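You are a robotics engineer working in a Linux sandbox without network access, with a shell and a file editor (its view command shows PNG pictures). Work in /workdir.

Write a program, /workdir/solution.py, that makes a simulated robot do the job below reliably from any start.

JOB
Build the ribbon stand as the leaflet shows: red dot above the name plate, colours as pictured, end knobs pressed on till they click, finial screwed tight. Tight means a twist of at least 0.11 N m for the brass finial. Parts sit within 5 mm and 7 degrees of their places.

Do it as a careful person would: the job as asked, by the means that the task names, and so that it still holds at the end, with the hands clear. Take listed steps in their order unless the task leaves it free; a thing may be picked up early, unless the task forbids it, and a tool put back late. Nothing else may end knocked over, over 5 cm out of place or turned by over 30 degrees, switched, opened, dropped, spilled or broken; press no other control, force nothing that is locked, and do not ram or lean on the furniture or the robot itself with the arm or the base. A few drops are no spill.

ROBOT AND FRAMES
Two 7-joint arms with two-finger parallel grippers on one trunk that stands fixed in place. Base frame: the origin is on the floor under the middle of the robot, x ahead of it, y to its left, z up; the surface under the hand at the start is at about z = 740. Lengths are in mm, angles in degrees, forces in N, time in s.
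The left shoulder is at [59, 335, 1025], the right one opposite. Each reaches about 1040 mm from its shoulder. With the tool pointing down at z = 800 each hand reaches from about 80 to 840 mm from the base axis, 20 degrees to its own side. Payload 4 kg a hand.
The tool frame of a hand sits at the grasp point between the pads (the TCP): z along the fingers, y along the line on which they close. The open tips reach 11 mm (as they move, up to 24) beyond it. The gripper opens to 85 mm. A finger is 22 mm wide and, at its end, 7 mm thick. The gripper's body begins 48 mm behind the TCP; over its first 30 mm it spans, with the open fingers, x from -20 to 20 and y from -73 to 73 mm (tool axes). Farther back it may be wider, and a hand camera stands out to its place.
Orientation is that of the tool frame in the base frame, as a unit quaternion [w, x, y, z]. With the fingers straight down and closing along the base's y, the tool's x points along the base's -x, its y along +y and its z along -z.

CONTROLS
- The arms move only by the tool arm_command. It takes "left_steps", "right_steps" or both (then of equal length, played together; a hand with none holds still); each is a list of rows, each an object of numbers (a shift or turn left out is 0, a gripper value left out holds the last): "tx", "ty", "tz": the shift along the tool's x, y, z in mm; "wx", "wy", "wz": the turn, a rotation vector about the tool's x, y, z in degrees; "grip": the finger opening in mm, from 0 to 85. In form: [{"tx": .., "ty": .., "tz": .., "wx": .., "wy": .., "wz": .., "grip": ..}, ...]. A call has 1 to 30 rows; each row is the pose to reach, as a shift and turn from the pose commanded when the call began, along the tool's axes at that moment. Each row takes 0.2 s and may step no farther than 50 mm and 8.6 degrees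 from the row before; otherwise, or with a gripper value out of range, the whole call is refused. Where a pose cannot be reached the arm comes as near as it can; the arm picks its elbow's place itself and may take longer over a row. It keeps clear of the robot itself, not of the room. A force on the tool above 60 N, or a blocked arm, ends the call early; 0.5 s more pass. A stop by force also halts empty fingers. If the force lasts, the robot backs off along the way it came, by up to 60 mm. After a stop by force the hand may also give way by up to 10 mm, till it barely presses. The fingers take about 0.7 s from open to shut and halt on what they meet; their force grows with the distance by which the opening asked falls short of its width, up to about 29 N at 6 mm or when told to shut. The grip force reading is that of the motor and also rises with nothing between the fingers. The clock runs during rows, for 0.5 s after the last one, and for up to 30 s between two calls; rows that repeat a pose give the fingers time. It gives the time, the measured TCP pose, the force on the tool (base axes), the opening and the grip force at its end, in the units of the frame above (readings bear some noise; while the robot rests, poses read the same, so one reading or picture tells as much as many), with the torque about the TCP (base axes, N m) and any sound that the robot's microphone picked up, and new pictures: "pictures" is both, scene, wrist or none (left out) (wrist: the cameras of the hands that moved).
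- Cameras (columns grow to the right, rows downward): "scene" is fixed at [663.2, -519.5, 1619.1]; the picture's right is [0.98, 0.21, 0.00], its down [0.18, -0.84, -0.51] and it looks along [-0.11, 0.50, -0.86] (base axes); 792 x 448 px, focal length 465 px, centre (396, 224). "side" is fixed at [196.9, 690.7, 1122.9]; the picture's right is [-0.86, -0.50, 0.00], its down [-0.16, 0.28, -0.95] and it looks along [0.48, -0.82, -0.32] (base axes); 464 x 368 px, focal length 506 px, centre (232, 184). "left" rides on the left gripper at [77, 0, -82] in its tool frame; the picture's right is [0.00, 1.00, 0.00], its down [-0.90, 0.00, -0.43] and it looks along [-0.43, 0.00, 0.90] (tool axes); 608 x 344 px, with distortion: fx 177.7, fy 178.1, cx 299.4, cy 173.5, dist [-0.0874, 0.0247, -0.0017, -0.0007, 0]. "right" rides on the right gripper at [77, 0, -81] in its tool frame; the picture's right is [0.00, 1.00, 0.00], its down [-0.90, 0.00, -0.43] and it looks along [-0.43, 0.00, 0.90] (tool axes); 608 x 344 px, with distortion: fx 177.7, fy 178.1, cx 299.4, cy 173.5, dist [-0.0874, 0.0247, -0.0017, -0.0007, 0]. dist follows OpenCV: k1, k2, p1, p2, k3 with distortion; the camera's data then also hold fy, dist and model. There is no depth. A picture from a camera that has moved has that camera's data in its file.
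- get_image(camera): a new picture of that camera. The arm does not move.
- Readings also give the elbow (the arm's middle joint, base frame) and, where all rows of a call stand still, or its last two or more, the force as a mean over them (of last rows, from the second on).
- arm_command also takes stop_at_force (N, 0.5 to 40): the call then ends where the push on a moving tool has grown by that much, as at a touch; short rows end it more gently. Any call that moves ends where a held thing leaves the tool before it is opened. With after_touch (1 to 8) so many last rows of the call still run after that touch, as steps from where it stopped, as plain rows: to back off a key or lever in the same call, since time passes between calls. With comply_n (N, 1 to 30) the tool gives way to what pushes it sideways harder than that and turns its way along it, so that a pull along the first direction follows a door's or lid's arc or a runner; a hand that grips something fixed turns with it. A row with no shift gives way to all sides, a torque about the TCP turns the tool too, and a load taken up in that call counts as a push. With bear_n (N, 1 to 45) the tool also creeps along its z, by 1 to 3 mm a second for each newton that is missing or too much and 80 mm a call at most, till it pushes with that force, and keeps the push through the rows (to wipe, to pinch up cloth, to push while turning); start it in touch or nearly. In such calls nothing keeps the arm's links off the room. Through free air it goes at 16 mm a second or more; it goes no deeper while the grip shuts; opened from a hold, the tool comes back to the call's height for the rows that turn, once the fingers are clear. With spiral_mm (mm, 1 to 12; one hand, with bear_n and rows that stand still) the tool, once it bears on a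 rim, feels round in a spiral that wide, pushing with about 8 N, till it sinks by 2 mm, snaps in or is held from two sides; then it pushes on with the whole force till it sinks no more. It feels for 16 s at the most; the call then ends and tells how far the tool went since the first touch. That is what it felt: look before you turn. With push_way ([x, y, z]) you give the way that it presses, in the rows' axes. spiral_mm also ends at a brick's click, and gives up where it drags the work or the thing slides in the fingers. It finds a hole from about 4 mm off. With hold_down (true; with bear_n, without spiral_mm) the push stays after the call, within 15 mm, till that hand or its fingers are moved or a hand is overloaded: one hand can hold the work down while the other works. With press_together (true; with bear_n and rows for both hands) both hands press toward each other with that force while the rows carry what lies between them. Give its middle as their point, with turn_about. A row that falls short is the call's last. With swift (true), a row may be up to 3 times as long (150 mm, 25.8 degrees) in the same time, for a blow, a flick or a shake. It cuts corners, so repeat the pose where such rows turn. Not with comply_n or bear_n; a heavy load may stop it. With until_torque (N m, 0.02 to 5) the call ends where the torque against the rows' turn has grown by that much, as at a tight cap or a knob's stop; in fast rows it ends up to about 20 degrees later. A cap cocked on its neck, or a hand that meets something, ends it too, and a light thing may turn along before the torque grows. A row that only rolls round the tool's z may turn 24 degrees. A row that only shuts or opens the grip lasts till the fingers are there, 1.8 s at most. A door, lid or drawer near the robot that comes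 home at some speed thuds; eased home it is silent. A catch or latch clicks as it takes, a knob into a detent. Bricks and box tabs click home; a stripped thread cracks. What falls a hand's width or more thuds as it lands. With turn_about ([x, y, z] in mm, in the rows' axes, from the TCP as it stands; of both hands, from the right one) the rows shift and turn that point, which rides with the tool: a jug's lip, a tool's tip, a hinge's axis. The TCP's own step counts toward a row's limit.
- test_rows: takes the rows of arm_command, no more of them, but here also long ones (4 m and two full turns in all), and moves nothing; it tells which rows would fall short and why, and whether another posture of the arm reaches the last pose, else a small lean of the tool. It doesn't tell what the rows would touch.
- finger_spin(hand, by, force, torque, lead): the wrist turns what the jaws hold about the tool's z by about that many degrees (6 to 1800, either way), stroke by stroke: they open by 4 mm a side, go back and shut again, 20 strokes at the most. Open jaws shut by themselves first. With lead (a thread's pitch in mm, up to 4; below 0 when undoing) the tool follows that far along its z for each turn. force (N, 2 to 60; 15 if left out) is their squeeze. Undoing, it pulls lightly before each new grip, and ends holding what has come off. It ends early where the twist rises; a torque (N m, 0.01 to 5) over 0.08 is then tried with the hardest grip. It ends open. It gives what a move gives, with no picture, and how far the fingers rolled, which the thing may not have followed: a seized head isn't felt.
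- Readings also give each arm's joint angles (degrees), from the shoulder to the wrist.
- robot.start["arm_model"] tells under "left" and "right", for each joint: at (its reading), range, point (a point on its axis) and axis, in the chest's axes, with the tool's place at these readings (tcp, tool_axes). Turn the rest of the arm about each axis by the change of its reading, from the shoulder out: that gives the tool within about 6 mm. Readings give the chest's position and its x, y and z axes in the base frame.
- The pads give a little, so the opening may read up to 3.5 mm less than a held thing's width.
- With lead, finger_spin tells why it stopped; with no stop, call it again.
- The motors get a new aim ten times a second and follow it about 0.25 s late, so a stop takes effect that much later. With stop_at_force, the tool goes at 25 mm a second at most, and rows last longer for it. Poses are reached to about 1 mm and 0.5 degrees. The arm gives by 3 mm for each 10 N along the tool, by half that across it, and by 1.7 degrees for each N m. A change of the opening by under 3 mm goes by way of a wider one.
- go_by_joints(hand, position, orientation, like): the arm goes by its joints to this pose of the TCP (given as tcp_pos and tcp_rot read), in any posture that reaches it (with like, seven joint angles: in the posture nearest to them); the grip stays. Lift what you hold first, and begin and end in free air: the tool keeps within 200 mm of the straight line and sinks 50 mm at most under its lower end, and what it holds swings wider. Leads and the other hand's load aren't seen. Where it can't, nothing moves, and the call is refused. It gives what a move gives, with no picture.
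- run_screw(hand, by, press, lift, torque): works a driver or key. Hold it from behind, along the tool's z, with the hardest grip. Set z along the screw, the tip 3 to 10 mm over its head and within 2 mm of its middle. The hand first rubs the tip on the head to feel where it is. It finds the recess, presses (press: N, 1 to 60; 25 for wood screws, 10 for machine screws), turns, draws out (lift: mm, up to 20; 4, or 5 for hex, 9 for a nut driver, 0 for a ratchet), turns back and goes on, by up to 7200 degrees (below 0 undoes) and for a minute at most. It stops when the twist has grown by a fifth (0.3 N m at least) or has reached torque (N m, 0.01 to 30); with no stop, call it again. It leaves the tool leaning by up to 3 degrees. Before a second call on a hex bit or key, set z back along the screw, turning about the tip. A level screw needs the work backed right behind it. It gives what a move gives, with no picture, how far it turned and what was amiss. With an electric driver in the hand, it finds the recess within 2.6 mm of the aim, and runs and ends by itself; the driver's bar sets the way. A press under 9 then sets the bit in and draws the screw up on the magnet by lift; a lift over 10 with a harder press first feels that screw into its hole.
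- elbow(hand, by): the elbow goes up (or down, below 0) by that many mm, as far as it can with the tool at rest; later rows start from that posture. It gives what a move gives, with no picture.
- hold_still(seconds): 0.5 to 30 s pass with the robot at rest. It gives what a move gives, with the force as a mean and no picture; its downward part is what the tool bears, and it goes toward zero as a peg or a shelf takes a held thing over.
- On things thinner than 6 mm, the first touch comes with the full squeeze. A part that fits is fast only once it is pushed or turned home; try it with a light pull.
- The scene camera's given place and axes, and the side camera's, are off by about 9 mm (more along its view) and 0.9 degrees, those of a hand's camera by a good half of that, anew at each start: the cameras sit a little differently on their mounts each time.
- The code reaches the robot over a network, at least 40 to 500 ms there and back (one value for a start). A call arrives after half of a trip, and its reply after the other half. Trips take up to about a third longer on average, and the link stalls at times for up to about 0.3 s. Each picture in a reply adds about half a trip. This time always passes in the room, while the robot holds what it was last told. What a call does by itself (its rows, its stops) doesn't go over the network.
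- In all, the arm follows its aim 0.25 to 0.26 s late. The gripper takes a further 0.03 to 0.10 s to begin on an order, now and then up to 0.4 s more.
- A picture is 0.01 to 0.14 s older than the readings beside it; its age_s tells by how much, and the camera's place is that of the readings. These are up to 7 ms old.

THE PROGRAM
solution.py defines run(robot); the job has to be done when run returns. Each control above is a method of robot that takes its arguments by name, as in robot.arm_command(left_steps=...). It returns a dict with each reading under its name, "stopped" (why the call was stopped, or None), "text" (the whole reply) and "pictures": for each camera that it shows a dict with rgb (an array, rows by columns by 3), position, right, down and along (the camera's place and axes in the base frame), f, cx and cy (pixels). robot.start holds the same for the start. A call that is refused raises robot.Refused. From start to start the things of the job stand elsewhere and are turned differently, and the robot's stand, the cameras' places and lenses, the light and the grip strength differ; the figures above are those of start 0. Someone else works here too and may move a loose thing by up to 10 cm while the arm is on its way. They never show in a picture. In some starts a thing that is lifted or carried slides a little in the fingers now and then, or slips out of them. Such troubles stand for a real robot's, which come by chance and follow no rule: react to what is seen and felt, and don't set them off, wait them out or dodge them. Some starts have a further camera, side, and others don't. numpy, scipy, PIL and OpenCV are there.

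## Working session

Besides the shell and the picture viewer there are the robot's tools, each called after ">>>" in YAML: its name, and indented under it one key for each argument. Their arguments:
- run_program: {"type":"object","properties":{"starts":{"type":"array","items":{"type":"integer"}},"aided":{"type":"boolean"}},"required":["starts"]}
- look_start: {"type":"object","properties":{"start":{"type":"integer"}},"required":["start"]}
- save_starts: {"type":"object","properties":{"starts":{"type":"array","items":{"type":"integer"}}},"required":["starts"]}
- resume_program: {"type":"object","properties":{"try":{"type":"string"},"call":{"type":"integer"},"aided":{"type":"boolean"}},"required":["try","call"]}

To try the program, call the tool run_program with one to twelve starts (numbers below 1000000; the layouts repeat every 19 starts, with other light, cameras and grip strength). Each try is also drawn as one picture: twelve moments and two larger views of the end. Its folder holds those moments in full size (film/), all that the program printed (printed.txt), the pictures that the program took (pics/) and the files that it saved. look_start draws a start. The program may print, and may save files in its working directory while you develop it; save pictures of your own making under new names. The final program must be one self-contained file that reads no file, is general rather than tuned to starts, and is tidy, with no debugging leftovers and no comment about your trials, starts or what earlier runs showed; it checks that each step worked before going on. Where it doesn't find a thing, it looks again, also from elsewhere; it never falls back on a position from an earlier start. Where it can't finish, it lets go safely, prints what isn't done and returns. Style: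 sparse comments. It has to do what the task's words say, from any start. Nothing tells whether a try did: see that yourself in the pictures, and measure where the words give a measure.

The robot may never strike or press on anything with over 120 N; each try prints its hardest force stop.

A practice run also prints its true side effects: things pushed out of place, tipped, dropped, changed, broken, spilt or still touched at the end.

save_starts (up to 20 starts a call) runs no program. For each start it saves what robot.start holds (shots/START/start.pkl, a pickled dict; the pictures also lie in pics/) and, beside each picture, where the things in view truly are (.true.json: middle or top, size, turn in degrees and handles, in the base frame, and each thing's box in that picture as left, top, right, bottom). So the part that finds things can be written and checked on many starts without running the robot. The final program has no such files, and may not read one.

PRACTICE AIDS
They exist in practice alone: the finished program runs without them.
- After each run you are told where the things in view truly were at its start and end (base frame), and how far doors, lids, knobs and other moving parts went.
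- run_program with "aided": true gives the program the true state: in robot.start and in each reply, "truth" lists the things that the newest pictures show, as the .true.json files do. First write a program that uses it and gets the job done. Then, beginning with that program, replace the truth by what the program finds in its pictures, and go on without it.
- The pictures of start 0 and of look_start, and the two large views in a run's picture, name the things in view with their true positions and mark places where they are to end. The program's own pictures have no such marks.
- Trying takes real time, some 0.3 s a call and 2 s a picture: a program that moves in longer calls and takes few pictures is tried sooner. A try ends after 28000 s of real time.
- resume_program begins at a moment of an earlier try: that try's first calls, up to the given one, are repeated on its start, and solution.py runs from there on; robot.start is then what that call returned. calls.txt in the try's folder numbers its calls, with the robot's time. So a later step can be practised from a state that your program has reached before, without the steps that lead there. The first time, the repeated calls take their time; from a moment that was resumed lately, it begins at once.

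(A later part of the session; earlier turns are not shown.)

View /workdir/v/a.png

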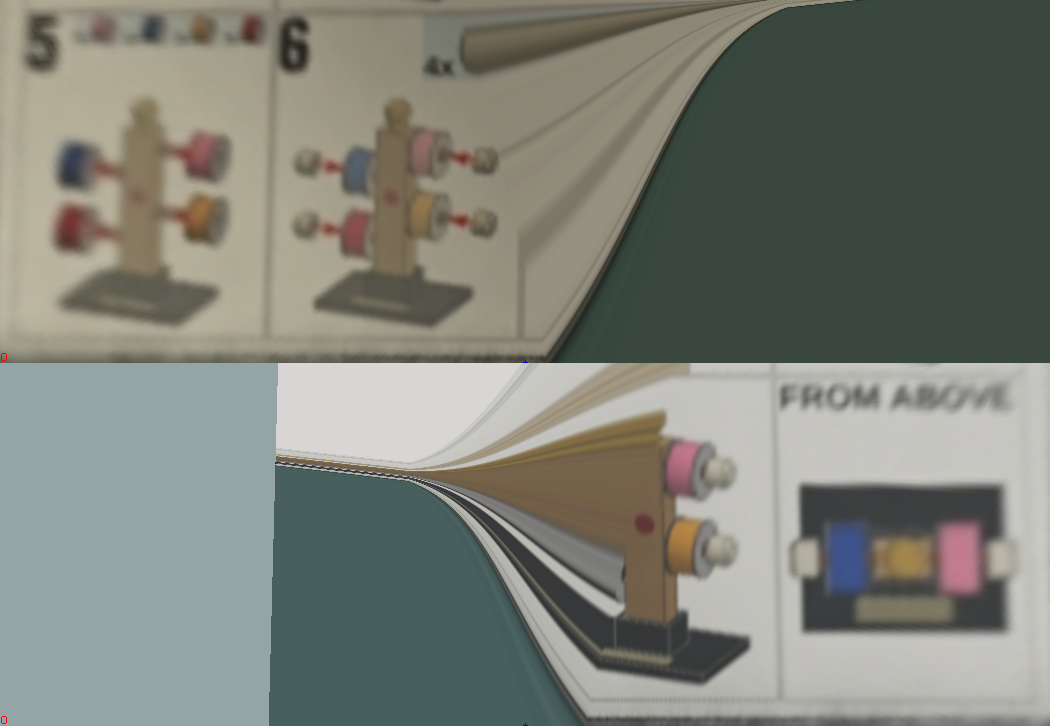

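```bash
cd /workdir && cat src/e_arm.py src/f_plan.py
```

```text
# ---------------------------------------------------------------- the arms

SHOULDER_JOINT, UPPER_ARM, FOREARM, WRIST = vec(60, 330, 1025), 420.8, 314.3, vec(0, 0, -309.4)
JOINT_MIDDLE, JOINT_SPAN = vec(0, 52, 0, 77, 0, 62, 0), vec(160, 48, 160, 62, 160, 49, 162)
ELBOW_OUT = 12.0
HEAVY_REACH = 560.0
CAMERA = vec(77, 0, -82)
PARK = (390, 470, 1110, 90, 0)
STRIDE = vec(1, 1, 1, 4, 5, 2)


def about_z_y(first, second):
    return turn(first * Z) @ turn(second * Y)


def bearing(v):
    return heading(v), np.degrees(np.arctan2(np.hypot(v[0], v[1]), v[2]))


def paced(poses, mm, degrees, eased=True):
    """Poses along a path, at most so far apart."""
    spans = [max(1e-6, *np.divide(a.apart(b), (mm, degrees))) for a, b in zip(poses, poses[1:])]
    marks = np.cumsum([0] + spans)
    counts = np.arange(1, np.ceil(marks[-1]) + (3 if eased else 1))
    speeds = np.minimum(np.minimum(counts, counts[::-1]), 3 if eased else 1)
    places = np.interp(np.cumsum(speeds) / speeds.sum() * marks[-1], marks, np.arange(len(poses)))
    legs = np.minimum(places.astype(int), len(spans) - 1)
    return [poses[k].toward(poses[k + 1], place - k) for k, place in zip(legs, places)]


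class Hand:
    def __init__(self, robot, readings, name):
        self.robot, self.readings, self.name = robot, readings, name
        self.side = 1 if name == "left" else -1
        self.mirror = np.diag([1.0, self.side, 1.0])
        self.mount, self.other = Mount(), None
        self.aim, self.load, self.hold, self.width = self.pose, None, None, 0.0
        self.asked, self.sounds = 85.0, ""

    @property
    def pose(self):
        w, x, y, z = self.readings[f"{self.name}_tcp_rot"]
        return Pose(self.readings[f"{self.name}_tcp_pos"], Rotation.from_quat([x, y, z, w]).as_matrix())

    @property
    def opening(self):
        return min(float(self.readings[f"{self.name}_grip_width"]), 85.0)

    @property
    def force(self):
        return vec(*self.readings[f"{self.name}_contact_force"])

    def station(self, x, y, z, yaw, tilt):
        return Pose((x, self.side * y, z), leaning(self.side * yaw, tilt))

    def elbow(self, wrist):
        """Where the elbow is kept for a place of the wrist: high and a little outward."""
        reach = self.mirror @ wrist - SHOULDER_JOINT
        length, way = norm(reach), unit(reach)
        along = min((UPPER_ARM ** 2 - FOREARM ** 2 + length ** 2) / (2 * length), UPPER_ARM)
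        up = unit(across(Z, way))
        aside = np.sqrt(UPPER_ARM ** 2 - along ** 2) * (cos(ELBOW_OUT) * up + sin(ELBOW_OUT) * cross(up, way))
        return self.mirror @ (SHOULDER_JOINT + along * way + aside)

    def forearm(self, wrist):
        """The first four joint angles and the forearm's axes, as of a left arm."""
        elbow = self.elbow(wrist)
        q1, q2 = bearing(self.mirror @ elbow - SHOULDER_JOINT)
        axes = about_z_y(q1, q2)
        q3, q4 = bearing(self.mirror @ (wrist - elbow) @ axes)
        return (-q1, q2, q3, q4), axes @ about_z_y(q3, q4)

    def joints(self, pose):
        angles, axes = self.forearm(pose.out(WRIST))
        rest = axes.T @ self.mirror @ pose.R @ self.mirror
        return vec(*angles, *bearing(rest[:, 2]), -heading(rest[2]))

    def stance(self, pose):
        """The wrist's place and its three joint angles."""
        return np.r_[pose.out(WRIST), self.joints(pose)[4:]]

    def pose_of(self, stance):
        R = self.forearm(stance[:3])[1] @ about_z_y(*stance[3:5]) @ turn((stance[5] + 180) * Z)
        return Pose(stance[:3], self.mirror @ R @ self.mirror) @ Pose(-WRIST)

    def strain(self, pose):
        """0 with all joints in the middle of their ranges, 1 with one of them near its end."""
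        return np.max(np.abs(self.joints(pose) - JOINT_MIDDLE) / JOINT_SPAN)

    def lever(self, pose):
        """How far out from the shoulder the weight of the hand and a heavy load hangs."""
        return norm((self.mirror @ pose.out(0.6 * WRIST) - SHOULDER_JOINT)[:2])

    def balls(self, pose=None, opening=None):
        pose = pose or self.pose
        local = hand_balls(round(opening or self.opening))
        forearm = np.linspace(pose.out(WRIST), self.elbow(pose.out(WRIST)), 5)[1:]
        return np.vstack([np.c_[pose.out(local[:, :3]), local[:, 3]], np.c_[forearm, np.full(4, 55.0)]])

    def call(self, control, **arguments):
        try:
            reply = getattr(self.robot, control)(**arguments)
        except self.robot.Refused as refusal:
            raise Trouble(f"the {self.name} arm cannot do that: {refusal}") from None
        self.readings.update(reply)
        self.sounds += " ".join(row for row in reply["text"].splitlines() if "heard" in row)
        return reply

    def act(self, aim, control, **arguments):
        """Makes a move that should end at the aim; tells why it stopped, if it did."""
        stopped = self.call(control, **arguments)["stopped"]
        astray = stopped or max(aim.apart(self.pose)) > 2
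        self.aim = self.pose if astray else aim.toward(self.pose, 0.5)
        self.check_load()
        return stopped

    def check_load(self):
        if self.load:
            self.load.pose = self.pose @ self.hold
            if self.opening < max(0.4 * self.width, self.asked + 1.2):
                load, self.load = self.load, None
                raise Dropped(load, "slipped out of the fingers")

    def tool_for(self, goal, like):
        """The tool pose nearest to like that brings the held part to the goal."""
        if not self.load.shape.round:
            return goal @ self.hold.inverse()
        R = swing(like.R @ self.hold.axis, goal.axis) @ like.R
        return Pose(goal.p - R @ self.hold.p, R)

    def follow(self, poses, **options):
        for first in range(0, len(poses), 30):
            batch = poses[first:first + 30]
            steps = [self.aim.inverse() @ pose for pose in batch]
            rows = [dict(zip(("tx", "ty", "tz", "wx", "wy", "wz"), map(float, [*step.p, *turn_of(step.R)])))
                    for step in steps]
            stopped = self.act(batch[-1], "arm_command", **{f"{self.name}_steps": rows}, **options)
            if stopped:
                return stopped
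        return None

    def move(self, *poses, mm=40):
        stopped = self.follow(paced([self.aim, *poses], mm, 7))
        if stopped or max(self.pose.apart(poses[-1])) > 10:
            raise Trouble(f"the {self.name} hand did not get through ({stopped or 'out of reach'})")

    def shift(self, by, mm=15):
        self.move(self.aim.shifted(by), mm=mm)

    def feel(self, pose, force, mm, **options):
        """Goes on slowly till it meets with that force; tells whether it did."""
        mm = max(mm, norm(pose.p - self.aim.p) / 29)
        return bool(self.follow(paced([self.aim, pose], mm, 2, False), stop_at_force=force, **options))

    def slide(self, by, force):
        """Feels its way straight on, giving way to the sides."""
        return self.feel(self.aim.shifted(by), force, 1.5, comply_n=1)

    def wiggle(self, way):
        """Circles while it bears lightly along the way, then gives way to what pushes from the side."""
        aside = 2.3 * swing(Z, way)[:, 0]
        poses = [self.aim.shifted(turn(phase * way) @ aside) for phase in range(0, 1080, 45)]
        self.follow(poses + 4 * [self.aim], bear_n=3, push_way=(way @ self.aim.R).tolist())
        self.shift(np.clip(0.35 * across(self.force, way), -2, 2) - way)

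    def grip(self, opening):
        self.asked = opening
        self.act(self.aim, "arm_command", **{f"{self.name}_steps": [{"grip": float(opening)}, {}]})

    def let_go(self, opening):
        self.load = None
        self.grip(min(opening, 85))

    def spin(self, by, **options):
        return self.act(self.aim, "finger_spin", hand=self.name, by=by, force=20, lead=1 if by > 0 else -1, **options)

    def go_by_joints(self, pose):
        x, y, z, w = map(float, Rotation.from_matrix(pose.R).as_quat())
        self.act(pose, "go_by_joints", hand=self.name, position=pose.p.tolist(), orientation=[w, x, y, z],
                 like=self.joints(pose).tolist())

    def raise_elbow(self):
        off = self.elbow(self.pose.out(WRIST)) - self.readings[f"{self.name}_elbow"]
        if norm(off) > 80 and off[2] > 10:
            self.act(self.aim, "elbow", hand=self.name, by=float(off[2]))

    def look(self):
        picture = self.call("get_image", camera=self.name)["pictures"][self.name]
        body = Thing(Shape("wrist", [Cone(-370, -70, 48), Box((30, 97), (-45, 45), (-168, -80))], radius=380),
                     self.other.pose)
        blinds = [gripper(hand.pose, hand.opening) for hand in (self, self.other)] + [body]
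        return View(picture, self.mount, blinds, self.pose)


# ---------------------------------------------------------------- planning

class Grip:
    """A tool pose on a part, which may be turned about the part's axis to any of the sides."""

    def __init__(self, width, tool, sides=None, slack=24):
        self.width, self.tool, self.sides, self.opening = width, tool, sides, min(width + slack, 85)

    def tools(self, pose):
        return [pose @ Pose(R=turn(side * Z)) @ self.tool for side in self.sides or range(0, 360, 15)]


def astride(width, low, tilt, depth=10.4, sides=None):
    """The pads on either side of the axis, tilted from it, with their tips no lower on the part than low."""
    height = low + 11 * abs(sin(tilt)) + depth * cos(tilt)
    return Grip(width, Pose(height * Z, leaning(0, tilt)) @ Pose((depth - tip_reach(width)) * Z), sides)


def pinches(width, heights, depths, sides=None, endwise=False):
    """Close-fitting grips from all around, across the axis or on the two ends."""
    turns = [turn(90 * X), turn(-90 * X)] if endwise else [leaning(0, tilt) for tilt in range(0, 360, 18)]
    return [Grip(width, Pose(height * Z, R) @ Pose((aside, 0, depth - tip_reach(width))), sides, 9)
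            for height in heights for depth in depths for R in turns for aside in ((0, 9, -9) if endwise else [0])]


HOVER = 65.0
FLAT = (-45, -60, -75, -90, 75, 60)
GRIPS = {
    FOOT: [astride(width, 15.5, tilt, sides=sides) for tilt in (0, 20, -20, 40, -40)
           for width, sides in ((43, (0, 180)), (55, (90, 270)))],
    POST: [astride(width, 160 - abs(tilt) / 2, tilt, 10.4 if abs(tilt) < 45 else 5, sides)
           for tilt in (0, 20, -20, 35, -35, -50, -65, 65) for width, sides in ((28, (0, 180)), (40, (90, 270)))],
    FINIAL: [astride(29, 7, tilt) for tilt in (0, 15, 30, -30, 45)] + [astride(29, 9, tilt, 6) for tilt in FLAT],
    ARM: [astride(15, 36, tilt) for tilt in (30, 40, 20, 50, -30, 60, -45, -60)]
    + [astride(15, 39, tilt, (5.8 - 11 * cos(tilt)) / abs(sin(tilt))) for tilt in FLAT],
    SPOOL: [astride(56, 3, tilt) for tilt in (30, 40, 20, 50, -30, 0, -15, *FLAT)],
    KNOB: [astride(28, 2, tilt) for tilt in (30, 40, 20, 50, -30, 0, -15)] + [astride(28, 1, tilt, 6) for tilt in FLAT]
    + [astride(28, 7, tilt, 5) for tilt in (-135, -150, 180)],
}
PINCHES = {
    POST: pinches(28, (100, 60, 145), [6], (0, 180)) + pinches(40, (100, 60, 145), [6], (90, 270)),
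    FINIAL: pinches(29, [20], [5]),
    ARM: pinches(15, (40, 55, 70), (4.5, 0)) + pinches(12, (6, 17), (4.5, 0))
    + pinches(82, [41], (4.5, 2), endwise=True),
    SPOOL: pinches(56, [15], (9, 3)) + pinches(30, [15], (3, -12), endwise=True),
    KNOB: pinches(28, [9], (5, 0)) + pinches(21, [10.5], (7, -1), endwise=True),
}


class Move:
    """One hand's way to take a part from where it is, first along out, to a goal."""

    def __init__(self, hand, grip, part, start, pick, put=None, goal=None, out=Z):
        self.hand, self.grip, self.part, self.start = hand, grip, part, start
        self.pick, self.put, self.goal, self.out = pick, put, goal, out


def squared(hold, shape):
    """The pose in the tool frame into which the pads push a part."""
    if shape.round:
        R = swing(hold.axis, across(hold.axis, Y))
    else:
        side = hold.R[:, np.abs(hold.R[1]).argmax()]
        R = swing(side * np.sign(side[1]), Y)
    hold = hold.turned(R, np.zeros(3))
    return hold.shifted(-hold.p[1] * Y)


class Planner:
    def __init__(self, scene, hands):
        self.scene, self.hands, self.dice = scene, hands, np.random.default_rng(0)

    def cost(self, hand, poses, opening, ignoring=()):
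        """Low where a hand takes these poses with ease and with room to spare, infinite where it cannot."""
        strain = 0
        for pose in poses:
            strain = max(strain, hand.strain(pose))
            if strain > 1:
                return np.inf
        balls = np.vstack([hand.balls(pose, opening) for pose in poses])
        if (balls[:, 2] - balls[:, 3]).min() < TABLE + 1:
            return np.inf
        bay = np.minimum(balls[:, :3] - hand.other.station(*PARK).p - 80 * Z, (np.inf, np.inf, 0))
        gap = min(self.scene.clearance(balls, ignoring).min(), (norm(bay) - balls[:, 3]).min() - 115)
        return np.inf if gap < 1.5 else strain ** 4 + 3 * max(1 - gap / 25, 0) ** 2

    def visit_costs(self, hand, grip, part, pose, way, hosts=()):
        """The cost of each tool pose of a grip, reached against the way out."""
        costs = []
        for tool in grip.tools(pose):
            cost = self.cost(hand, [tool.shifted(d * way) for d in (0, 25, HOVER)], grip.opening, (part, *hosts))
            if way[2] < 0.5:
                cost += 2 + 4 * tool.axis[2]
            if part.shape is FOOT:
                cost += max(hand.lever(tool) - HEAVY_REACH, 0) / 6
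            costs.append(cost)
        return np.array(costs)

    def carry(self, part, start, goal, way=Z, hosts=()):
        """The best move of a part from a start to a goal that is left along the way, or None."""
        starts = [start]
        if part.shape is SPOOL and abs(start.axis[2]) < 0.9 and start is not goal:
            starts.append(start.turned(turn(180 * start.R[:, 0]), part.at(start).middle))
        best, least = None, np.inf
        for rank, grip in enumerate(GRIPS[part.shape]):
            for hand, pose in itertools.product([hand for hand in self.hands if hand.side * way[1] > -0.5], starts):
                puts = self.visit_costs(hand, grip, part, goal, way, hosts)
                if puts.min() == np.inf:
                    continue
                picks = puts if start is goal else self.visit_costs(hand, grip, part, pose, Z)
                i, j = [(picks + puts).argmin()] * 2 if grip.sides else (picks.argmin(), puts.argmin())
                if picks[i] + puts[j] + 0.5 * rank < least:
                    least = picks[i] + puts[j] + 0.5 * rank
                    best = Move(hand, grip, part, pose, grip.tools(pose)[i], grip.tools(goal)[j], goal)
            if least < 3.5 + 0.7 * rank:
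                break
        return best

    def extraction(self, part):
        """A move that only gets a part out of a tight place, or None."""
        best, least = None, np.inf
        snug = min(self.scene.clearance(part.balls, [part]).min(), 0) - 0.5
        holds = [(grip, tool) for grip in PINCHES[part.shape] for tool in grip.tools(part.pose)
                 if tool.axis[2] < -0.3 and abs(tool.R[2, 1]) < 0.55 and self.bites(part, tool, grip.width)]
        for (grip, tool), hand in itertools.product(holds, self.hands):
            awkward = norm(across(part.middle - tool.p, tool.axis)) / 60 + 2 * abs(tool.R[2, 1]) + tool.axis[2] \
                + (grip.width - grip.opening) / 2
            if awkward + self.cost(hand, [tool], grip.opening, [part]) >= least:
                continue
            for out in (Z, unit(Z - tool.axis), -tool.axis, unit(across(-tool.axis, Z) + 0.25 * Z)):
                shifts = [d * out for d in (0, 8, 20, 40, HOVER)]
                cost = awkward + self.cost(hand, [tool.shifted(shift) for shift in shifts], grip.opening, [part])
                swept = np.vstack([part.at(part.pose.shifted(shift)).balls for shift in shifts])
                if cost < least and self.scene.clearance(swept, [part]).min() > snug:
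                    best, least = Move(hand, grip, part, part.pose, tool, out=out), cost
        return best

    @staticmethod
    def bites(part, tool, width):
        """Whether the pads would meet the part well within their rims."""
        gaps = [part.distance(tool.out(grid(np.linspace(-half, half, 12), [width / 2], tip_reach(width) - backs))).min()
                for half, backs in ((7, np.arange(4, 22, 1.5)), (12, np.arange(-1, 38, 1.5)))]
        return np.abs(gaps).max() < 0.1

    def put_tool(self, hand, goal):
        """The best tool pose in which to set the held part down at a goal, or None."""
        tools = [goal @ Pose(R=turn(roll * Z)) @ hand.hold.inverse()
                 for roll in (range(0, 360, 15) if hand.load.shape.round else [0])]
        costs = [self.cost(hand, [tool.shifted(2 * Z), tool.shifted(HOVER * Z)], min(hand.width + 24, 85), [hand.load])
                 for tool in tools]
        return tools[np.argmin(costs)] if min(costs) < np.inf else None

    def free_spots(self, part, near):
        """Places on the table with room for a part, well apart, the handiest first."""
        spots = self.scene.table.spots(20, 70)
        radius = np.clip(45, part.shape.radius, part.shape.bulk)
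        gaps = self.scene.clearance(np.c_[spots + 8 * Z, np.full(len(spots), radius)], [part])
        rating = norm(spots[:, :2] - near[:2]) - 3 * gaps
        chosen = []
        for k in np.argsort(rating):
            if gaps[k] > 20 and all(norm(spots[k] - spot) > 55 for spot in chosen):
                chosen.append(spots[k])
                if len(chosen) == 6:
                    break
        return [spot * (1, 1, 0) for spot in chosen]

    def stopovers(self, part, near):
        """Poses in which to set a part down: upright for choice, else lying."""
        spots, shape, poses = self.free_spots(part, near), part.shape, []
        for rest in shape.rests:
            if abs(rest.axis[2]) > 0.9:
                poses += [Pose(spot, turn(yaw * Z)) @ rest for spot in spots
                          for yaw in ([0] if shape.round else range(0, 360, 90))]
            else:
                poses += [Pose(spot, turn(yaw * Z)) @ rest @ Pose(R=turn(roll * Z)) for spot in spots[:3]
                          for yaw in (115, -115, 180, 50, -50) for roll in ([0] if shape.round else (0, 180))]
        return [pose for pose in poses if self.scene.clearance(part.at(pose).balls, [part]).min() > 10
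                and self.scene.table.inside(part.at(pose).balls[:, :3]).min() > 20]

    def relay(self, part, goal, hosts):
        """A move to a place on the table from which the part can go to its goal, or at least nearer to it."""
        fallback = None
        for pose in self.stopovers(part, vec(450, 0, 0) + 100 * goal.axis):
            move = self.carry(part, part.pose, pose)
            if move and self.carry(part, pose, goal, goal.axis, hosts):
                return move
            fallback = fallback or move
        return fallback

    def site(self):
        """Where the foot should stand so that each hand has one side of the post before it."""
        foot = self.scene.one(FOOT)
        options = [(-60, foot.pose)] + [(0, Pose(foot.pose.p + shift, turn((yaw + more) * Z)))
                                        for shift in grid(*[np.arange(-120, 121, 20)] * 2, [0])
                                        for yaw in [np.copysign(90, heading(foot.pose.R[:, 0]))] for more in (0, -12, 12)]
        rated = []
        for rating, pose in options:
            balls, skew = foot.at(pose).balls, abs(wrap(heading(pose.R[:, 0]) - 90, 180))
            gap = self.scene.clearance(balls, [foot]).min()
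            covers = any(foot.at(pose).distance(other.pose.p + Z) < 0 for other in self.scene.besides(foot))
            if gap > 10 and skew < 16 and not covers and self.scene.table.inside(balls[:, :3]).min() > 30:
                off = norm(np.maximum(np.abs(pose.p[:2] - (540, 20)) - 50, 0))
                rated.append((rating + 0.3 * norm(pose.p - foot.pose.p) + off + 2 * skew - 2 * min(gap, 40), pose))
        return [pose for _, pose in sorted(rated, key=lambda option: option[0])[:8]]

    def vantage(self, hand, target, ways, busy=None):
        """A pose from which a hand's camera sees the target from one of these offsets, or None."""
        busy = hand.other.balls() if busy is None else busy
        best, least = None, np.inf
        for rank, way in enumerate(ways):
            for sight in ((-0.2, 0, 1), (-0.25, 0.65, 0.9), (-0.25, -0.65, 0.9)):
                facing = swing(unit(vec(*sight)), -unit(way))
                for roll in range(0, 360, 20):
                    R = turn(roll * unit(way)) @ facing
                    pose = Pose(target + way - R @ CAMERA, R)
                    cost = self.cost(hand, [pose], 85) + 1 + R[2, 2] + 0.2 * rank if R[2, 2] < -0.4 else np.inf
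                    uncrossed = hand.side * (pose.out(WRIST) - hand.other.pose.out(WRIST))[1] > 0
                    if cost < least and uncrossed and self.gaps(hand, pose, busy, 85).min() > 28:
                        best, least = pose, cost
            if least < 0.7 + 0.3 * rank:
                break
        return best

    def gaps(self, hand, pose, busy, opening=None):
        """The room round each ball of a hand and its load."""
        balls = hand.balls(pose, opening)
        if hand.load:
            balls = np.vstack([balls, hand.load.at(pose @ hand.hold).balls])
        apart = (norm(balls[:, None, :3] - busy[:, :3]) - busy[:, 3]).min(1) - 15
        return np.minimum(self.scene.clearance(balls, [hand.load]), np.minimum(apart, balls[:, 2] - TABLE) - balls[:, 3])

    def route(self, hand, goal, room):
        """A short path to the goal that keeps so far from everything and well above the table, or None."""
        busy = hand.other.balls()
        ends = [(pose, self.gaps(hand, pose, busy) - 3) for pose in (hand.aim, goal)]

        def clear(stance):
            pose = hand.pose_of(stance)
            floor = min(TABLE + 160, *(end.p[2] - 10 + max(norm((pose.p - end.p)[:2]) - 100, 0) for end, _ in ends))
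            needed = np.min([gaps + 0.08 * norm(pose.p - end.p) for end, gaps in ends], 0)
            return pose.p[2] > floor and hand.strain(pose) < 1.08 \
                and np.all(self.gaps(hand, pose, busy) > np.minimum(needed, room))

        nodes = [hand.stance(end.shifted(up * Z - back * across(end.axis, Z)))
                 for up in (0, 50, 110, 180) for back in (0, 50, 100) for end, _ in ends]
        nodes += [nodes[0] + self.dice.random(6) * (nodes[1] - nodes[0])
                  + self.dice.normal((-30, 0, 130, 0, 0, 0), 80 / STRIDE) for _ in range(100)]
        nodes = np.array(nodes[:2] + list(filter(clear, nodes[2:])))
        lengths = norm((nodes[:, None] - nodes) * STRIDE) + 40

        @functools.lru_cache(None)
        def leg(i, j):
            stances = np.linspace(nodes[i], nodes[j], int(lengths[i, j] / 20))[1:]
            return all(map(clear, [*stances[3::4], *stances])) and list(map(hand.pose_of, stances))

        for _ in range(600):
            onward, at, path = csgraph.dijkstra(lengths, indices=1, return_predecessors=True)[1], 0, []
            if onward[0] < 0:
                break
            while at != 1 and leg(at, onward[at]):
                path, at = path + leg(at, onward[at]), onward[at]
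            if at == 1:
                return path
            lengths[at, onward[at]] = lengths[onward[at], at] = 0
        return None
```

```bash
cd /workdir && cat src/g_handle.py
```

```text
# ---------------------------------------------------------------- looking about and handling

class Handler:
    SURVEY = ((480, 420, 1060, 90, 20), (500, 180, 1050, 180, 25), (500, 20, 1050, 255, -10),
              (480, 130, 1050, 10, 10), (480, 200, 1050, 90, 50))

    def __init__(self, robot):
        readings = dict(robot.start)
        self.hands = [Hand(robot, readings, name) for name in ("left", "right")]
        self.hands[0].other, self.hands[1].other = self.hands[::-1]
        self.scene = Scene()
        self.planner = Planner(self.scene, self.hands)

    def travel(self, hand, goal):
        if max(hand.pose.apart(goal)) < 4:
            return
        hand.raise_elbow()
        path = self.planner.route(hand, goal, 30) or self.planner.route(hand, goal, 12)
        if not path:
            raise Trouble(f"the {hand.name} hand has no clear way")
        hand.move(*path, mm=25 if hand.load else 40)

    def park(self, hand):
        try:
            self.travel(hand, hand.station(*PARK))
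        except Trouble:
            if hand.load or hand.pose.p[2] < PARK[2] - 30:
                raise
            hand.go_by_joints(hand.station(*PARK))

    def look(self, hand):
        view = hand.look()
        self.scene.balance(view)
        return view

    def look_from(self, hand, pose):
        self.travel(hand, pose)
        if hand.opening < 80:
            hand.grip(85)
        return self.look(hand)

    def survey(self, stations, shift):
        views = []
        for hand in self.hands:
            self.park(hand.other)
            views += [self.look_from(hand, hand.station(*station).shifted(shift)) for station in stations]
        return views

    def close_views(self, target, sides, up):
        """Looks at a place from these sides, from about so many degrees above it."""
        hand = self.hands[bool(target[1] < 0)]
        self.park(hand.other)
        views = []
        for side in sides:
            ways = [distance * turn((side + aside) * Z) @ vec(cos(up + higher), 0, sin(up + higher))
                    for higher, distance in ((0, 200), (15, 240), (25, 380)) for aside in (0, 25, -25)]
            pose = self.planner.vantage(hand, target, ways)
            if pose:
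                views.append(self.look_from(hand, pose))
        return views

    def begin(self):
        for hand in self.hands:
            hand.shift(max(PARK[2] - hand.pose.p[2], 0) * Z, 40)
        for hand in sorted(self.hands, key=lambda hand: -abs(hand.pose.p[1])):
            hand.go_by_joints(hand.station(*PARK))
        for shift in ((0, 0, 0), (40, 0, 10), (-40, 0, 10)):
            self.scene.things = []
            try:
                return self.scene.take_stock(self.survey(self.SURVEY, shift))
            except Trouble as trouble:
                print(f"Looking again: {trouble}.")
        raise Trouble("the kit was not all found")

    def refind(self, thing, views):
        """Searches the table for a thing that is no longer where it was; tells whether it is found."""
        scene, shape = self.scene, thing.shape
        riders = scene.riders(thing)
        others = scene.besides(*riders)
        for found in scene.hunt(shape, views, others)[:3]:
            if shape.round:
                close = self.close_views(found.middle, (100, 180, 260), 50)
                found = found if found.host else settle(found, shape.rests, close + views, others)
                if agreement(found, close or views, others) < 0.52:
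                    continue
            if shape is HOLDER:
                found.pose.R = turn(wrap(heading((thing.pose.R.T @ found.pose.R)[:, 0]), 90) * Z) @ thing.pose.R
            thing.host, moved = found.host, found.pose @ thing.pose.inverse()
            for rider in riders:
                rider.pose = moved @ rider.pose
            return True
        return False

    def review(self, suspect):
        """Looks the table over and brings the scene up to date."""
        scene, views = self.scene, []
        shift = self.planner.dice.uniform((-40, -30, 20), (40, 30, 30))
        for stations in (self.SURVEY[1::3], self.SURVEY[:1] + self.SURVEY[2:4]):
            views += self.survey(stations, shift)
            strays = [thing for thing in scene.loose() if not scene.confirm(thing, resting(thing), views, (3, 2, 1.5))
                      or (thing is suspect and thing.shape.round)]
            for thing in strays:
                if thing.shape.round and (thing is suspect or scene.gone(thing, views)):
                    scene.lose(thing)
            strays = [thing for thing in strays if not thing.shape.round and not self.refind(thing, views)]
            mixed_up = sum(thing.shape is SPOOL for thing in scene.missing) > 1
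            for thing in list(scene.missing):
                if self.refind(thing, views):
                    scene.missing.remove(thing)
                    scene.things.append(thing)
            if mixed_up:
                scene.name_colours(views)
            if not strays and not scene.missing:
                return

    def check_hold(self, hand, views):
        """Sees how the part sits in the fingers, where it may have slid; tells whether it is seen."""
        x, y, z = hand.pose.R.T
        part, others = hand.load, self.scene.besides(hand.load)
        fit([([part], freedoms((x, z), (y,), 0.3, 0.4))], views, others, (2, 1.5))
        for slides in ([(0, 0, 0)], grid((-7, 0, 7), (0, 8), (-15, 0, 15))):
            trials = [part.at(part.pose.turned(turn(by * y), hand.pose.p).shifted(aside * x + out * z))
                      for aside, out, by in slides]
            for trial in trials:
                fit([([trial], freedoms((x, z), (y,), 3, 4))], views, others, (9, 6, 4, 3, 2, 1.5))
            best = max(trials, key=lambda trial: merit(trial, views, others))
            if agreement(best, views, others) > agreement(part, views, others) + 0.06:
                part.pose = best.pose
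            if agreement(part, views, others) > 0.33:
                hand.hold = hand.pose.inverse() @ part.pose
                return True
        part.pose = hand.pose @ hand.hold
        return False

    def grasp(self, hand, part, grip, tool, way):
        """Goes in against the way and shuts the fingers on the part, gently if it is a light one."""
        hand.move(tool.shifted(45 * way), mm=15)
        if not hand.feel(tool, 6 if way[2] > 0.5 else 4, 4.5):
            hand.grip(grip.width - 4 if part.shape.round else 0)
            if -2.6 < hand.opening - grip.width < 3:
                hand.load, hand.width, part.host = part, hand.opening, None
                hand.hold = squared(hand.pose.inverse() @ part.pose, part.shape)
                return
            hand.grip(grip.opening)
        hand.move(tool.shifted(HOVER * way), mm=15)
        raise Lost(part, "was not between the fingers")

    def pick_up(self, move):
        hand, part, scene = move.hand, move.part, self.scene
        self.park(hand.other)
        hand.grip(move.grip.opening)
        self.travel(hand, move.pick.shifted(HOVER * move.out))
        part.pose, body = move.start, part.host or part
        for _ in range(4):
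            before, views = part.middle, [self.look(hand)]
            if not scene.confirm(body, resting(body), views):
                raise Lost(body, "is not where it was")
            if norm(part.middle - before) < 2.5:
                break
        for other in scene.loose():
            if norm(other.middle - part.middle) < 200 and scene.gone(other, views):
                raise Lost(other, "is not where it was")
        self.grasp(hand, part, move.grip, part.pose @ move.start.inverse() @ move.pick, move.out)
        tool = hand.aim
        if hand.follow(paced([tool, tool.shifted(HOVER * move.out)], 8, 7)):
            hand.feel(tool, 10, 4.5)
            hand.let_go(move.grip.opening)
            hand.shift(HOVER * move.out)
            raise Lost(part, "could not be lifted")

    def set_down(self, hand, goal, like):
        """Puts the held part down; tells whether the place was free."""
        part = hand.load
        self.travel(hand, hand.tool_for(goal, like).shifted(HOVER * Z))
        self.check_hold(hand, [self.look(hand)])
        tool = hand.tool_for(goal, like)
        hand.move(tool.shifted(45 * Z), mm=10)
        if not hand.feel(tool.shifted(6 * Z), 8, 4.5):
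            hand.feel(tool.shifted(-10 * Z), 4, 1.2)
        if part.pose.p[2] - goal.p[2] > 9:
            hand.shift(50 * Z)
            return False
        hand.let_go(hand.width + 24)
        part.pose = goal
        hand.shift(HOVER * Z)
        if not self.scene.confirm(part, resting(part), [self.look(hand)]):
            raise Lost(part, "did not stay where it was put")
        return True

    def shift_part(self, move):
        self.pick_up(move)
        if not self.set_down(move.hand, move.goal, move.put):
            raise Trouble(f"something is in the way of the {move.part}")

    def put_aside(self, hand):
        """Sets the held part down in a free place or, failing that, on what is below it."""
        part = hand.load
        self.park(hand.other)
        tried = []
        for goal in self.planner.stopovers(part, (part.middle + (450, 150 * hand.side, 0)) / 2):
            if len(tried) < 3 and all(norm(goal.p - place) > 50 for place in tried):
                tool = self.planner.put_tool(hand, goal)
                if tool and self.set_down(hand, goal, tool):
                    return
                tried += [goal.p] * bool(tool)
        hand.feel(hand.aim.shifted((TABLE - hand.aim.p[2]) * Z), 4, 4.5)
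        hand.let_go(hand.width + 24)
        hand.shift(HOVER * Z)
        raise Lost(part, "had to be put down where it was")
```

```bash
cd /workdir && cat src/h_job.py; cat devwrap.py
```

```text
# ---------------------------------------------------------------- the job

class Slot:
    """A part's seat on its host; the part slides in by lead, and stays by itself within safe of the seat."""

    def __init__(self, name, shape, host, seat, lead=0.0, safe=0.0, colour=None):
        self.name, self.shape, self.host, self.seat = name, shape, host, seat
        self.lead, self.safe, self.colour = lead, safe, colour
        self.part, self.fast, self.done = None, False, False

    @property
    def pose(self):
        """The seat on the host as that was last seen."""
        return self.host.part.pose @ self.seat

    @property
    def place(self):
        """The seat as the leaflet has it."""
        return self.host.place @ self.seat if self.host else self.part.pose

    @property
    def thread(self):
        return THREAD if self.shape is FINIAL and not self.fast else 0.0

    @property
    def at_rest(self):
        if self.shape is ARM:
            return self.pose @ Pose().turned(turn(PLAY * self.seat.axis[0] * Y), TENON / 2 * Z)
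        return self.pose @ Pose(self.thread * Z)

    @property
    def rock(self):
        """How far the post, loose in its socket, gives way to a push here."""
        return sin(PLAY) * (self.place.p[2] - TABLE - PLATE) * norm(self.place.axis[:2])

    def in_line(self, out):
        """The part's pose on its way in, so far out from the seat; it allows for half of the post's rocking."""
        place = self.place
        R = turn(PLAY / 2 * cross(place.axis, Z)) @ place.R
        mouth = self.pose.out(self.lead * Z) + 0.6 * (self.shape is ARM) * Z
        return Pose(mouth + (out - self.lead) * R[:, 2], R)

    def out(self, part):
        return (part.pose.p - self.place.p) @ self.place.axis


class Builder(Handler):
    def __init__(self, robot):
        super().__init__(robot)
        self.foot = Slot("foot", FOOT, None, None)
        self.post = Slot("post", POST, self.foot, Pose(PLATE * Z), SOCKET - PLATE, 15)
        self.finial = Slot("finial", FINIAL, self.post, Pose(POST_TOP * Z), POST.length - POST_TOP, 8)
        arms, spools, knobs = [], [], []
        for colour, side, height in PEGS:
            hole = Pose((side * (20 - TENON), 0, height), turn(side * 90 * Y))
            arms.append(Slot(f"arm for the {colour} spool", ARM, self.post, hole, TENON, 20))
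            spools.append(Slot(f"{colour} spool", SPOOL, arms[-1], Pose(35 * Z), ARM.length - 35, 15, colour))
            knobs.append(Slot(f"knob for the {colour} spool", KNOB, arms[-1], Pose(72 * Z), ARM.length - 72, 5))
        self.slots = [self.foot, self.post, self.finial, *arms[::-1], *spools, *knobs]

    # ---- watching the stand

    def front(self):
        """The level direction from the stand's broad side toward the robot."""
        side = self.foot.part.pose.R[:, 1]
        return -np.sign(side[0]) * side

    def watch(self, hand, slot, tool):
        """Brings the free hand's camera to where it sees the slot from the side; gives the hands that see it."""
        ways = [distance * (cos(up) * turn(hand.side * aside * Z) @ self.front() + sin(up) * Z)
                for up, aside, distance in ((25, 0, 210), (25, 18, 210), (38, 0, 220), (38, 18, 220), (38, 10, 270),
                                            (50, 15, 250), (38, 35, 250), (55, 35, 290))]
        pose = self.planner.vantage(hand.other, slot.in_line(slot.lead + 10).p, ways,
                                    np.vstack([hand.balls(), hand.balls(tool, 85)]))
        if not pose:
            return [hand]
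        if hand.other.opening < 80:
            hand.other.grip(85)
        self.travel(hand.other, pose)
        return [hand, hand.other]

    def side_views(self, target):
        return self.close_views(target, heading(self.front()) + vec(-18, 18), 25)

    def check_stand(self, views):
        for slot in self.slots[1:]:
            if slot.part:
                slot.part.pose = slot.at_rest
        if not self.scene.confirm(self.foot.part, freedoms((X, Y), (Z,), 2, 0.5), views):
            raise Lost(self.foot.part, "is not where it was")

    def check_seat(self, slot, views, outs=(0,)):
        """Fits a part with its riders within its play, from these places along its way in; tells whether it shows."""
        things = self.scene.riders(slot.part)
        others = self.scene.besides(*things)
        x, y, z = slot.part.pose.R.T
        play = np.hstack([freedoms((x, y), (x, y), 0.5, 1, 25 * z), freedoms((z,), (), 2)])
        rated = []
        for out in outs:
            trials = [thing.at(thing.pose.shifted(out * z)) for thing in things]
            fit([(trials, play)], views, others, (4, 3, 2, 1.5))
            hits, count = np.sum([evidence(trial, views, others + trials) for trial in trials], 0)
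            if hits > 0.28 * max(count, 20):
                rated.append((hits / max(count, 20), trials))
        if rated:
            for thing, trial in zip(things, max(rated, key=lambda rating: rating[0])[1]):
                thing.pose = trial.pose
        return bool(rated)

    def check_host(self, slot, views):
        """Makes sure that what a part goes onto is all there."""
        self.check_stand(views)
        if slot.host.shape is ARM and not self.check_seat(slot.host, views):
            slot.host.done = False
        for other in self.slots[1:self.slots.index(slot)]:
            if other is self.post or (other.shape is SPOOL and other.host is slot.host):
                other.done = not self.scene.gone(other.part, views)
            if not other.done:
                raise Trouble(f"the {other.name} is not seen in its place")

    def vacate(self, slot):
        for other in self.slots:
            if other.host is slot:
                self.vacate(other)
        slot.part, slot.fast, slot.done = None, False, False

    def sits(self, slot, views, slack):
        """Whether a part is seen in its seat, and is fast there if it has to be."""
        part = slot.part
        for again in (False, True):
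            views = self.side_views(part.middle) if again else views
            self.check_stand(views)
            if self.check_seat(slot, views, np.arange(-5 * (slot.shape is SPOOL), slot.safe + 1, 5)):
                return abs(slot.out(part)) < slack and (slot.fast or slot.shape not in (FINIAL, KNOB))
        self.scene.lose(part)
        self.vacate(slot)
        raise Lost(part, "did not stay on")

    def inspect(self):
        """Looks the finished stand over; tells whether all is well."""
        views = [view for side in (-50, 50) for view in self.side_views(self.post.pose.out((side, 0, DOT)))]
        for slot in self.slots:
            if slot.shape in (FINIAL, SPOOL, KNOB):
                self.check_stand(views)
                slot.done = self.check_seat(slot, views, (-5, 0, 5)) and abs(slot.out(slot.part)) < 3.5
        return all(slot.done for slot in self.slots)

    # ---- the steps

    def place_foot(self):
        foot = self.scene.one(FOOT)
        for pose in self.planner.site():
            if pose is foot.pose:
                break
            move = self.planner.carry(foot, foot.pose, pose)
            if move:
                self.shift_part(move)
                break
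        self.foot.part = foot

    def fetch(self, slot):
        """Picks up a part for a slot, by way of the table if one hand cannot do it in one go."""
        used = [other.part for other in self.slots]
        hosts = [slot.host.part] if slot.host.shape is ARM else []
        parts = [part for part in self.scene.all(slot.shape) if part not in used and part.colour == slot.colour]
        if not parts:
            raise Trouble("no such part is to be seen")
        shoulder = SHOULDER_JOINT * (1, np.sign(slot.pose.axis[1]), 1)
        parts.sort(key=lambda part: norm(part.middle - shoulder) - norm(part.middle - shoulder * (1, -1, 1)) / 2)
        for _ in range(4):
            moves = (self.planner.carry(part, part.pose, slot.place, slot.place.axis, hosts) for part in parts)
            move = next(filter(None, moves), None)
            if move:
                self.pick_up(move)
                return move
            move = next(filter(None, (self.planner.relay(part, slot.place, hosts) for part in parts)), None)
            if move:
                self.shift_part(move)
                continue
            move = next(filter(None, map(self.planner.extraction, parts)), None)
            if not move:
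                break
            self.pick_up(move)
            self.put_aside(move.hand)
        raise Trouble("no hand can bring it")

    def push_home(self, hand, slot):
        """Slides the held part in, gently, since the stand tips; tells whether it would now stay by itself."""
        way = slot.in_line(0).axis
        end = 0 if slot.shape is SPOOL else slot.thread - slot.rock
        hand.sounds = ""
        for attempt, force in enumerate((4, 4, 5)):
            if attempt:
                hand.wiggle(-way)
            hand.slide((end - slot.out(hand.load) - (0.5 if slot.shape is SPOOL else 8)) * way, force)
            slot.fast = slot.fast or (slot.shape is KNOB and ("snap" in hand.sounds or "click" in hand.sounds))
            if slot.fast or (slot.shape is not KNOB and slot.out(hand.load) - end < 2.5):
                return True
        return slot.out(hand.load) - end < slot.safe

    def release(self, move, slot):
        move.hand.let_go(move.grip.opening)
        slot.part, move.part.host, move.part.pose = move.part, slot.host.part, slot.at_rest
        move.hand.shift(HOVER * slot.place.axis, 10)

    def offer(self, hand, slot, like):
        """Tries to slide the held part in; tells whether it has to be let go there."""
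        try:
            hand.move(*[hand.tool_for(slot.in_line(slot.lead + gap), like) for gap in (18, 5)], mm=8)
            return self.push_home(hand, slot) \
                or hand.slide((slot.lead + 15 - slot.out(hand.load)) * slot.place.axis, 3)
        except Dropped:
            return True

    def mount(self, slot):
        """Brings a part to its slot and leaves it there; gives views of it."""
        move = self.fetch(slot)
        hand = move.hand
        off_axis = across(move.put.out(CAMERA) - slot.place.p, slot.place.axis)
        peek = -unit(off_axis) * 35 * (norm(off_axis) < 50)
        waiting = hand.tool_for(slot.in_line(slot.lead + 25), move.put).shifted(peek)
        self.travel(hand, waiting)
        eyes = self.watch(hand, slot, move.put)
        hand.grip(0)
        for _ in range(3):
            views = [self.look(eye) for eye in eyes]
            hand.check_load()
            self.check_host(slot, views)
            if not self.check_hold(hand, views):
                raise Trouble("it is not seen in the fingers")
            if self.offer(hand, slot, move.put):
                self.release(move, slot)
                return [self.look(eye) for eye in eyes]
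            hand.move(waiting, mm=10)
        raise Trouble("it does not go on")

    def press_again(self, slot):
        part, way = slot.part, slot.place.axis
        move = self.planner.carry(part, part.pose, part.pose, way, [slot.host.part] if slot.host.shape is ARM else [])
        if not move:
            raise Trouble("no hand can get at it")
        hand = move.hand
        self.park(hand.other)
        self.travel(hand, move.put.shifted(HOVER * way))
        hand.grip(move.grip.opening)
        self.grasp(hand, part, move.grip, move.put, way)
        with contextlib.suppress(Trouble):
            hand.grip(0)
            if slot.shape is ARM:
                hand.move(hand.tool_for(slot.in_line(slot.out(part)), hand.aim))
            self.push_home(hand, slot)
        self.release(move, slot)

    def screw_finial(self):
        finial, grip = self.finial.part, GRIPS[FINIAL][0]
        seat = self.finial.in_line(self.finial.out(finial))
        options = [(cost + np.dot(hand.pose.apart(tool), (1 / 300, 1 / 200)), hand, tool) for hand in self.hands
                   for cost, tool in zip(self.planner.visit_costs(hand, grip, finial, seat, Z), grip.tools(seat))]
        _, hand, tool = min(options, key=lambda option: option[0])
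        self.park(hand.other)
        self.travel(hand, tool.shifted(HOVER * Z))
        hand.grip(grip.opening)
        stopped = None
        if not hand.feel(tool, 6, 4.5):
            if self.finial.fast:
                self.finial.fast = False
                hand.spin(-180)
            stopped = next(filter(None, (hand.spin(720, torque=0.2) for _ in range(5))), None)
        self.finial.fast = "rose to the torque" in (stopped or "")
        hand.grip(grip.opening)
        hand.shift(HOVER * Z, 10)

    def do(self, slot):
        if slot is self.foot:
            return self.place_foot()
        views = self.side_views(slot.part.middle) if slot.part else self.mount(slot)
        slacks = [4, 3.2, 2.5]
        while not self.sits(slot, views, slacks.pop()):
            if not slacks:
                raise Trouble("it does not go home")
            if slot is self.finial:
                self.screw_finial()
            else:
                self.press_again(slot)
            views = self.side_views(slot.part.middle)

    def next_slot(self):
        return next((slot for slot in self.slots if not slot.done), None)

    def build(self):
        self.begin()
        tries, trouble = collections.Counter(), None
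        while max(tries.values(), default=0) < 8:
            slot = self.next_slot()
            tries[slot] += 1
            try:
                if trouble:
                    self.recover(trouble)
                    trouble = None
                if slot:
                    self.do(slot)
                    slot.done = True
                elif self.inspect():
                    return
            except Trouble as new:
                trouble = new
                print(f"At the {slot.name if slot else 'last look'}: {trouble}.")

    def recover(self, trouble):
        if isinstance(trouble, Dropped):
            self.scene.lose(trouble.thing)
        for hand in self.hands:
            if hand.load:
                self.put_aside(hand)
        self.review(trouble.thing)

    def leave(self):
        for hand in sorted(self.hands, key=lambda hand: not hand.load):
            for _ in range(3):
                try:
                    if hand.load:
                        self.put_aside(hand)
                    self.park(hand)
                    break
                except Trouble as trouble:
                    print(f"While leaving: {trouble}.")


def run(robot):
    builder = Builder(robot)
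    try:
        builder.build()
    except Exception as error:
        print(f"Stopped: {error}.")
    builder.leave()
    undone = [slot.name for slot in builder.slots if not slot.done]
    print(f"Not done: {', '.join(undone)}." if undone else "The ribbon stand is built.")


# ================================================================ development only
import pickle, traceback, time, inspect
_run = run
_DROP = 0
_SH = {'iron foot': 'foot', 'wooden post': 'post', 'spool arm': 'arm', 'ribbon spool': 'spool', 'end knob': 'knob', 'finial': 'finial', 'arm holder': 'holder', 'leaflet': 'leaflet'}
np.set_printoptions(precision=1, suppress=True, linewidth=250)


class _Spy:
    def __init__(s, robot):
        s.r, s.start, s.Refused = robot, robot.start, robot.Refused
        s.n, s.calls, s.looks, s.truth, s.f = 0, [], [], robot.start.get('truth') or [], open('dev.txt', 'w')
        s.clock, s.b, s.known = 0, None, {}
        s.dice = np.random.default_rng(int(robot.start['left_tcp_pos'][0] * 10))

    def say(s, *a):
        print('%4d %6.1f' % (s.n, s.clock), *a, file=s.f, flush=True)

    def true(s, thing):
        L = [t for t in s.truth if any(k in t['name'] and v == thing.shape.name for k, v in _SH.items())]
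        if not L: return ''
        t = min(L, key=lambda t: norm(vec(*t['centre']) - thing.middle))
        return 'ERR %s yaw %s/%.1f tilt %s/%.1f' % (thing.middle - t['centre'], t['yaw'], heading(thing.pose.R[:, 0]), t['tilt'], angle(thing.pose.axis, Z))

    def __getattr__(s, name):
        def call(**k):
            s.n += 1
            if name == 'arm_command' and _DROP:
                h = 'left' if 'left_steps' in k else 'right'; H = s.b.hands[h == 'right']
                if H.load and H.load.shape is not FOOT and 'travel' in [f.function for f in inspect.stack(0)] and s.dice.random() < _DROP * len(k[h + '_steps']) / 40 * (1.6 if H.load.shape in (POST, FINIAL) else 1):
                    rows = k[h + '_steps']; cut = s.dice.integers(len(rows)); rows = [dict(r) for r in rows[:min(cut + 2, 26)]]
                    rows[max(len(rows) - 2, 0)]['grip'] = min(H.width + 10, 85)
                    rows += [dict(rows[-1], grip=min(H.width + 10, 85))] * 2 + [dict(rows[-1], grip=float(H.asked))] * 2
                    k[h + '_steps'] = rows; s.say('DEVDROP', H.load)
            try: rep = getattr(s.r, name)(**k)
            except s.r.Refused as e:
                s.say('REFUSED', name, e); raise
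            s.truth = rep.get('truth') or s.truth
            s.clock = rep.get('clock', s.clock)
            slim = {a: b for a, b in rep.items() if a != 'pictures'}
            slim['pictures'] = {c: {a: b for a, b in p.items() if a != 'rgb'} for c, p in (rep.get('pictures') or {}).items()}
            s.calls.append((name, k, slim))
            h = k.get('hand') or k.get('camera') or ('left' if 'left_steps' in k else 'right')
            who = '<'.join([f.function for f in inspect.stack(0)[1:] if f.function not in ('call', 'act', 'follow', 'w', '<listcomp>')][:3])
            ex = [x for x in rep['text'].split('\n') if not x.startswith(('left_', 'right_', 'clock', 'chest')) and 'allow a turn' not in x and not x.startswith('stopped')]
            if name == 'get_image': s.say('  pic', h, who, '#%d' % len(s.looks))
            else:
                H = s.b.hands[h == 'right']; extra = ''
                w, x, y, z = rep[h + '_tcp_rot']; P = Pose(rep[h + '_tcp_pos'], Rotation.from_quat([x, y, z, w]).as_matrix())
                if name == 'arm_command':
                    r = k[h + '_steps'][-1]
                    aim = H.aim @ Pose([r.get(a, 0) for a in ('tx', 'ty', 'tz')], turn([r.get(a, 0) for a in ('wx', 'wy', 'wz')]))
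                    extra = 'n%d off %s %.1f' % (len(k[h + '_steps']), P.p - aim.p, aim.apart(P)[1])
                s.say('  ', h[0], who, P.p, extra, 'el %.0f' % norm(H.elbow(P.out(WRIST)) - rep[h + '_elbow']), 'F', vec(*rep[h + '_contact_force']), 'w', rep[h + '_grip_width'], (rep['stopped'] or '').replace('the force on the tool changed by as much as was asked', 'FSTOP').replace('stopped in ', '').split('; the commanded')[0], ex or '')
                if H.load and name == 'arm_command' and 'move' in who: s.say('     load', s.true(H.load.at(P @ H.hold)))
            return rep
        return call


def run(robot):
    spy = _Spy(robot)

    def hook(cls, name, before=None, after=None):
        old = getattr(cls, name)
        def w(self, *a, **k):
            memo = before(self, *a, **k) if before else None
            r = old(self, *a, **k)
            if after: after(self, r, memo, *a, **k)
            return r
        setattr(cls, name, w)

    def snap(b, r, memo, hand):
        T = b.scene.things
        spy.looks.append(dict(n=spy.n, call=len(spy.calls) - 1, hand=hand.name, truth=spy.truth,
                              readings={a: v for a, v in hand.readings.items() if a not in ('pictures', 'truth', 'arm_model', 'text')},
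                              things=[(t.shape.name, t.pose.p, t.pose.R, t.colour) for t in T],
                              table=(b.scene.table.pose.p, b.scene.table.half, heading(b.scene.table.pose.R[:, 0])),
                              hosts=[T.index(t.host) if t.host else None for t in T], fast=[s.fast for s in b.slots], missing=[(t.shape.name, t.pose.p, t.pose.R, t.colour) for t in b.scene.missing], slots=[T.index(s.part) if s.part else None for s in b.slots],
                              hands=[(T.index(h.load) if h.load else None, h.mount.pose.p, h.mount.pose.R, h.mount.lever) for h in b.hands]))
    hook(Builder, '__init__', after=lambda b, *a: setattr(spy, 'b', b))
    hook(Builder, 'look', after=snap)
    hook(Builder, 'do', lambda b, slot: spy.say('=====', slot.name))
    hook(Builder, 'pick_up', lambda b, m: spy.say('PICK', m.part, m.hand.name, 'grip', GRIPS[m.part.shape].index(m.grip), m.part.pose.p))
    hook(Scene, 'confirm', lambda S, t, *a, **k: t.pose,
         lambda S, r, old, t, free, views, *a, **k: (not r or len(views) < 4) and spy.say('confirm', t, r, 'agree %.2f/%d' % (agreement(t, views, S.things), evidence(t, views, S.things)[1]), 'moved %.1f %.1f' % old.apart(t.pose), spy.true(t)))
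    hook(Builder, 'check_seat', after=lambda b, r, m, slot, views, *a: spy.say('seat', slot.name, r, 'agree %.2f/%d' % (agreement(slot.part, views, b.scene.things), evidence(slot.part, views, b.scene.things)[1]), 'out %.1f' % slot.out(slot.part), spy.true(slot.part)))
    hook(Builder, 'refind', after=lambda b, r, m, t, views: spy.say('REFIND', t, r, t.middle, t.pose.axis, spy.true(t)))
    hook(Builder, 'press_again', lambda b, slot: spy.say('AGAIN', slot.name))
    hook(Builder, 'check_hold', lambda b, hand, views: hand.load.pose,
         lambda b, r, old, hand, views: spy.say('hold', hand.load, 'agree %.2f/%d' % (agreement(hand.load, views, b.scene.things), evidence(hand.load, views, b.scene.things)[1]), 'moved %.1f %.1f' % old.apart(hand.load.pose), spy.true(hand.load)))
    old_build = Builder.build
    def build(b):
        try: old_build(b)
        except Exception:
            traceback.print_exc(); spy.say('CRASH', traceback.format_exc()); raise
    Builder.build = build
    old_init = Trouble.__init__
    def init(self, *a):
        old_init(self, *a); spy.say('TROUBLE', *a)
    Trouble.__init__ = init
    try:
        _run(spy)
    except Exception:
        traceback.print_exc(); spy.say(traceback.format_exc())
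    finally:
        print('calls %d clock %.0f cpu %.0f' % (spy.n, spy.clock, time.process_time()))
        pickle.dump((spy.calls, spy.looks), open('log.pkl', 'wb'))
```

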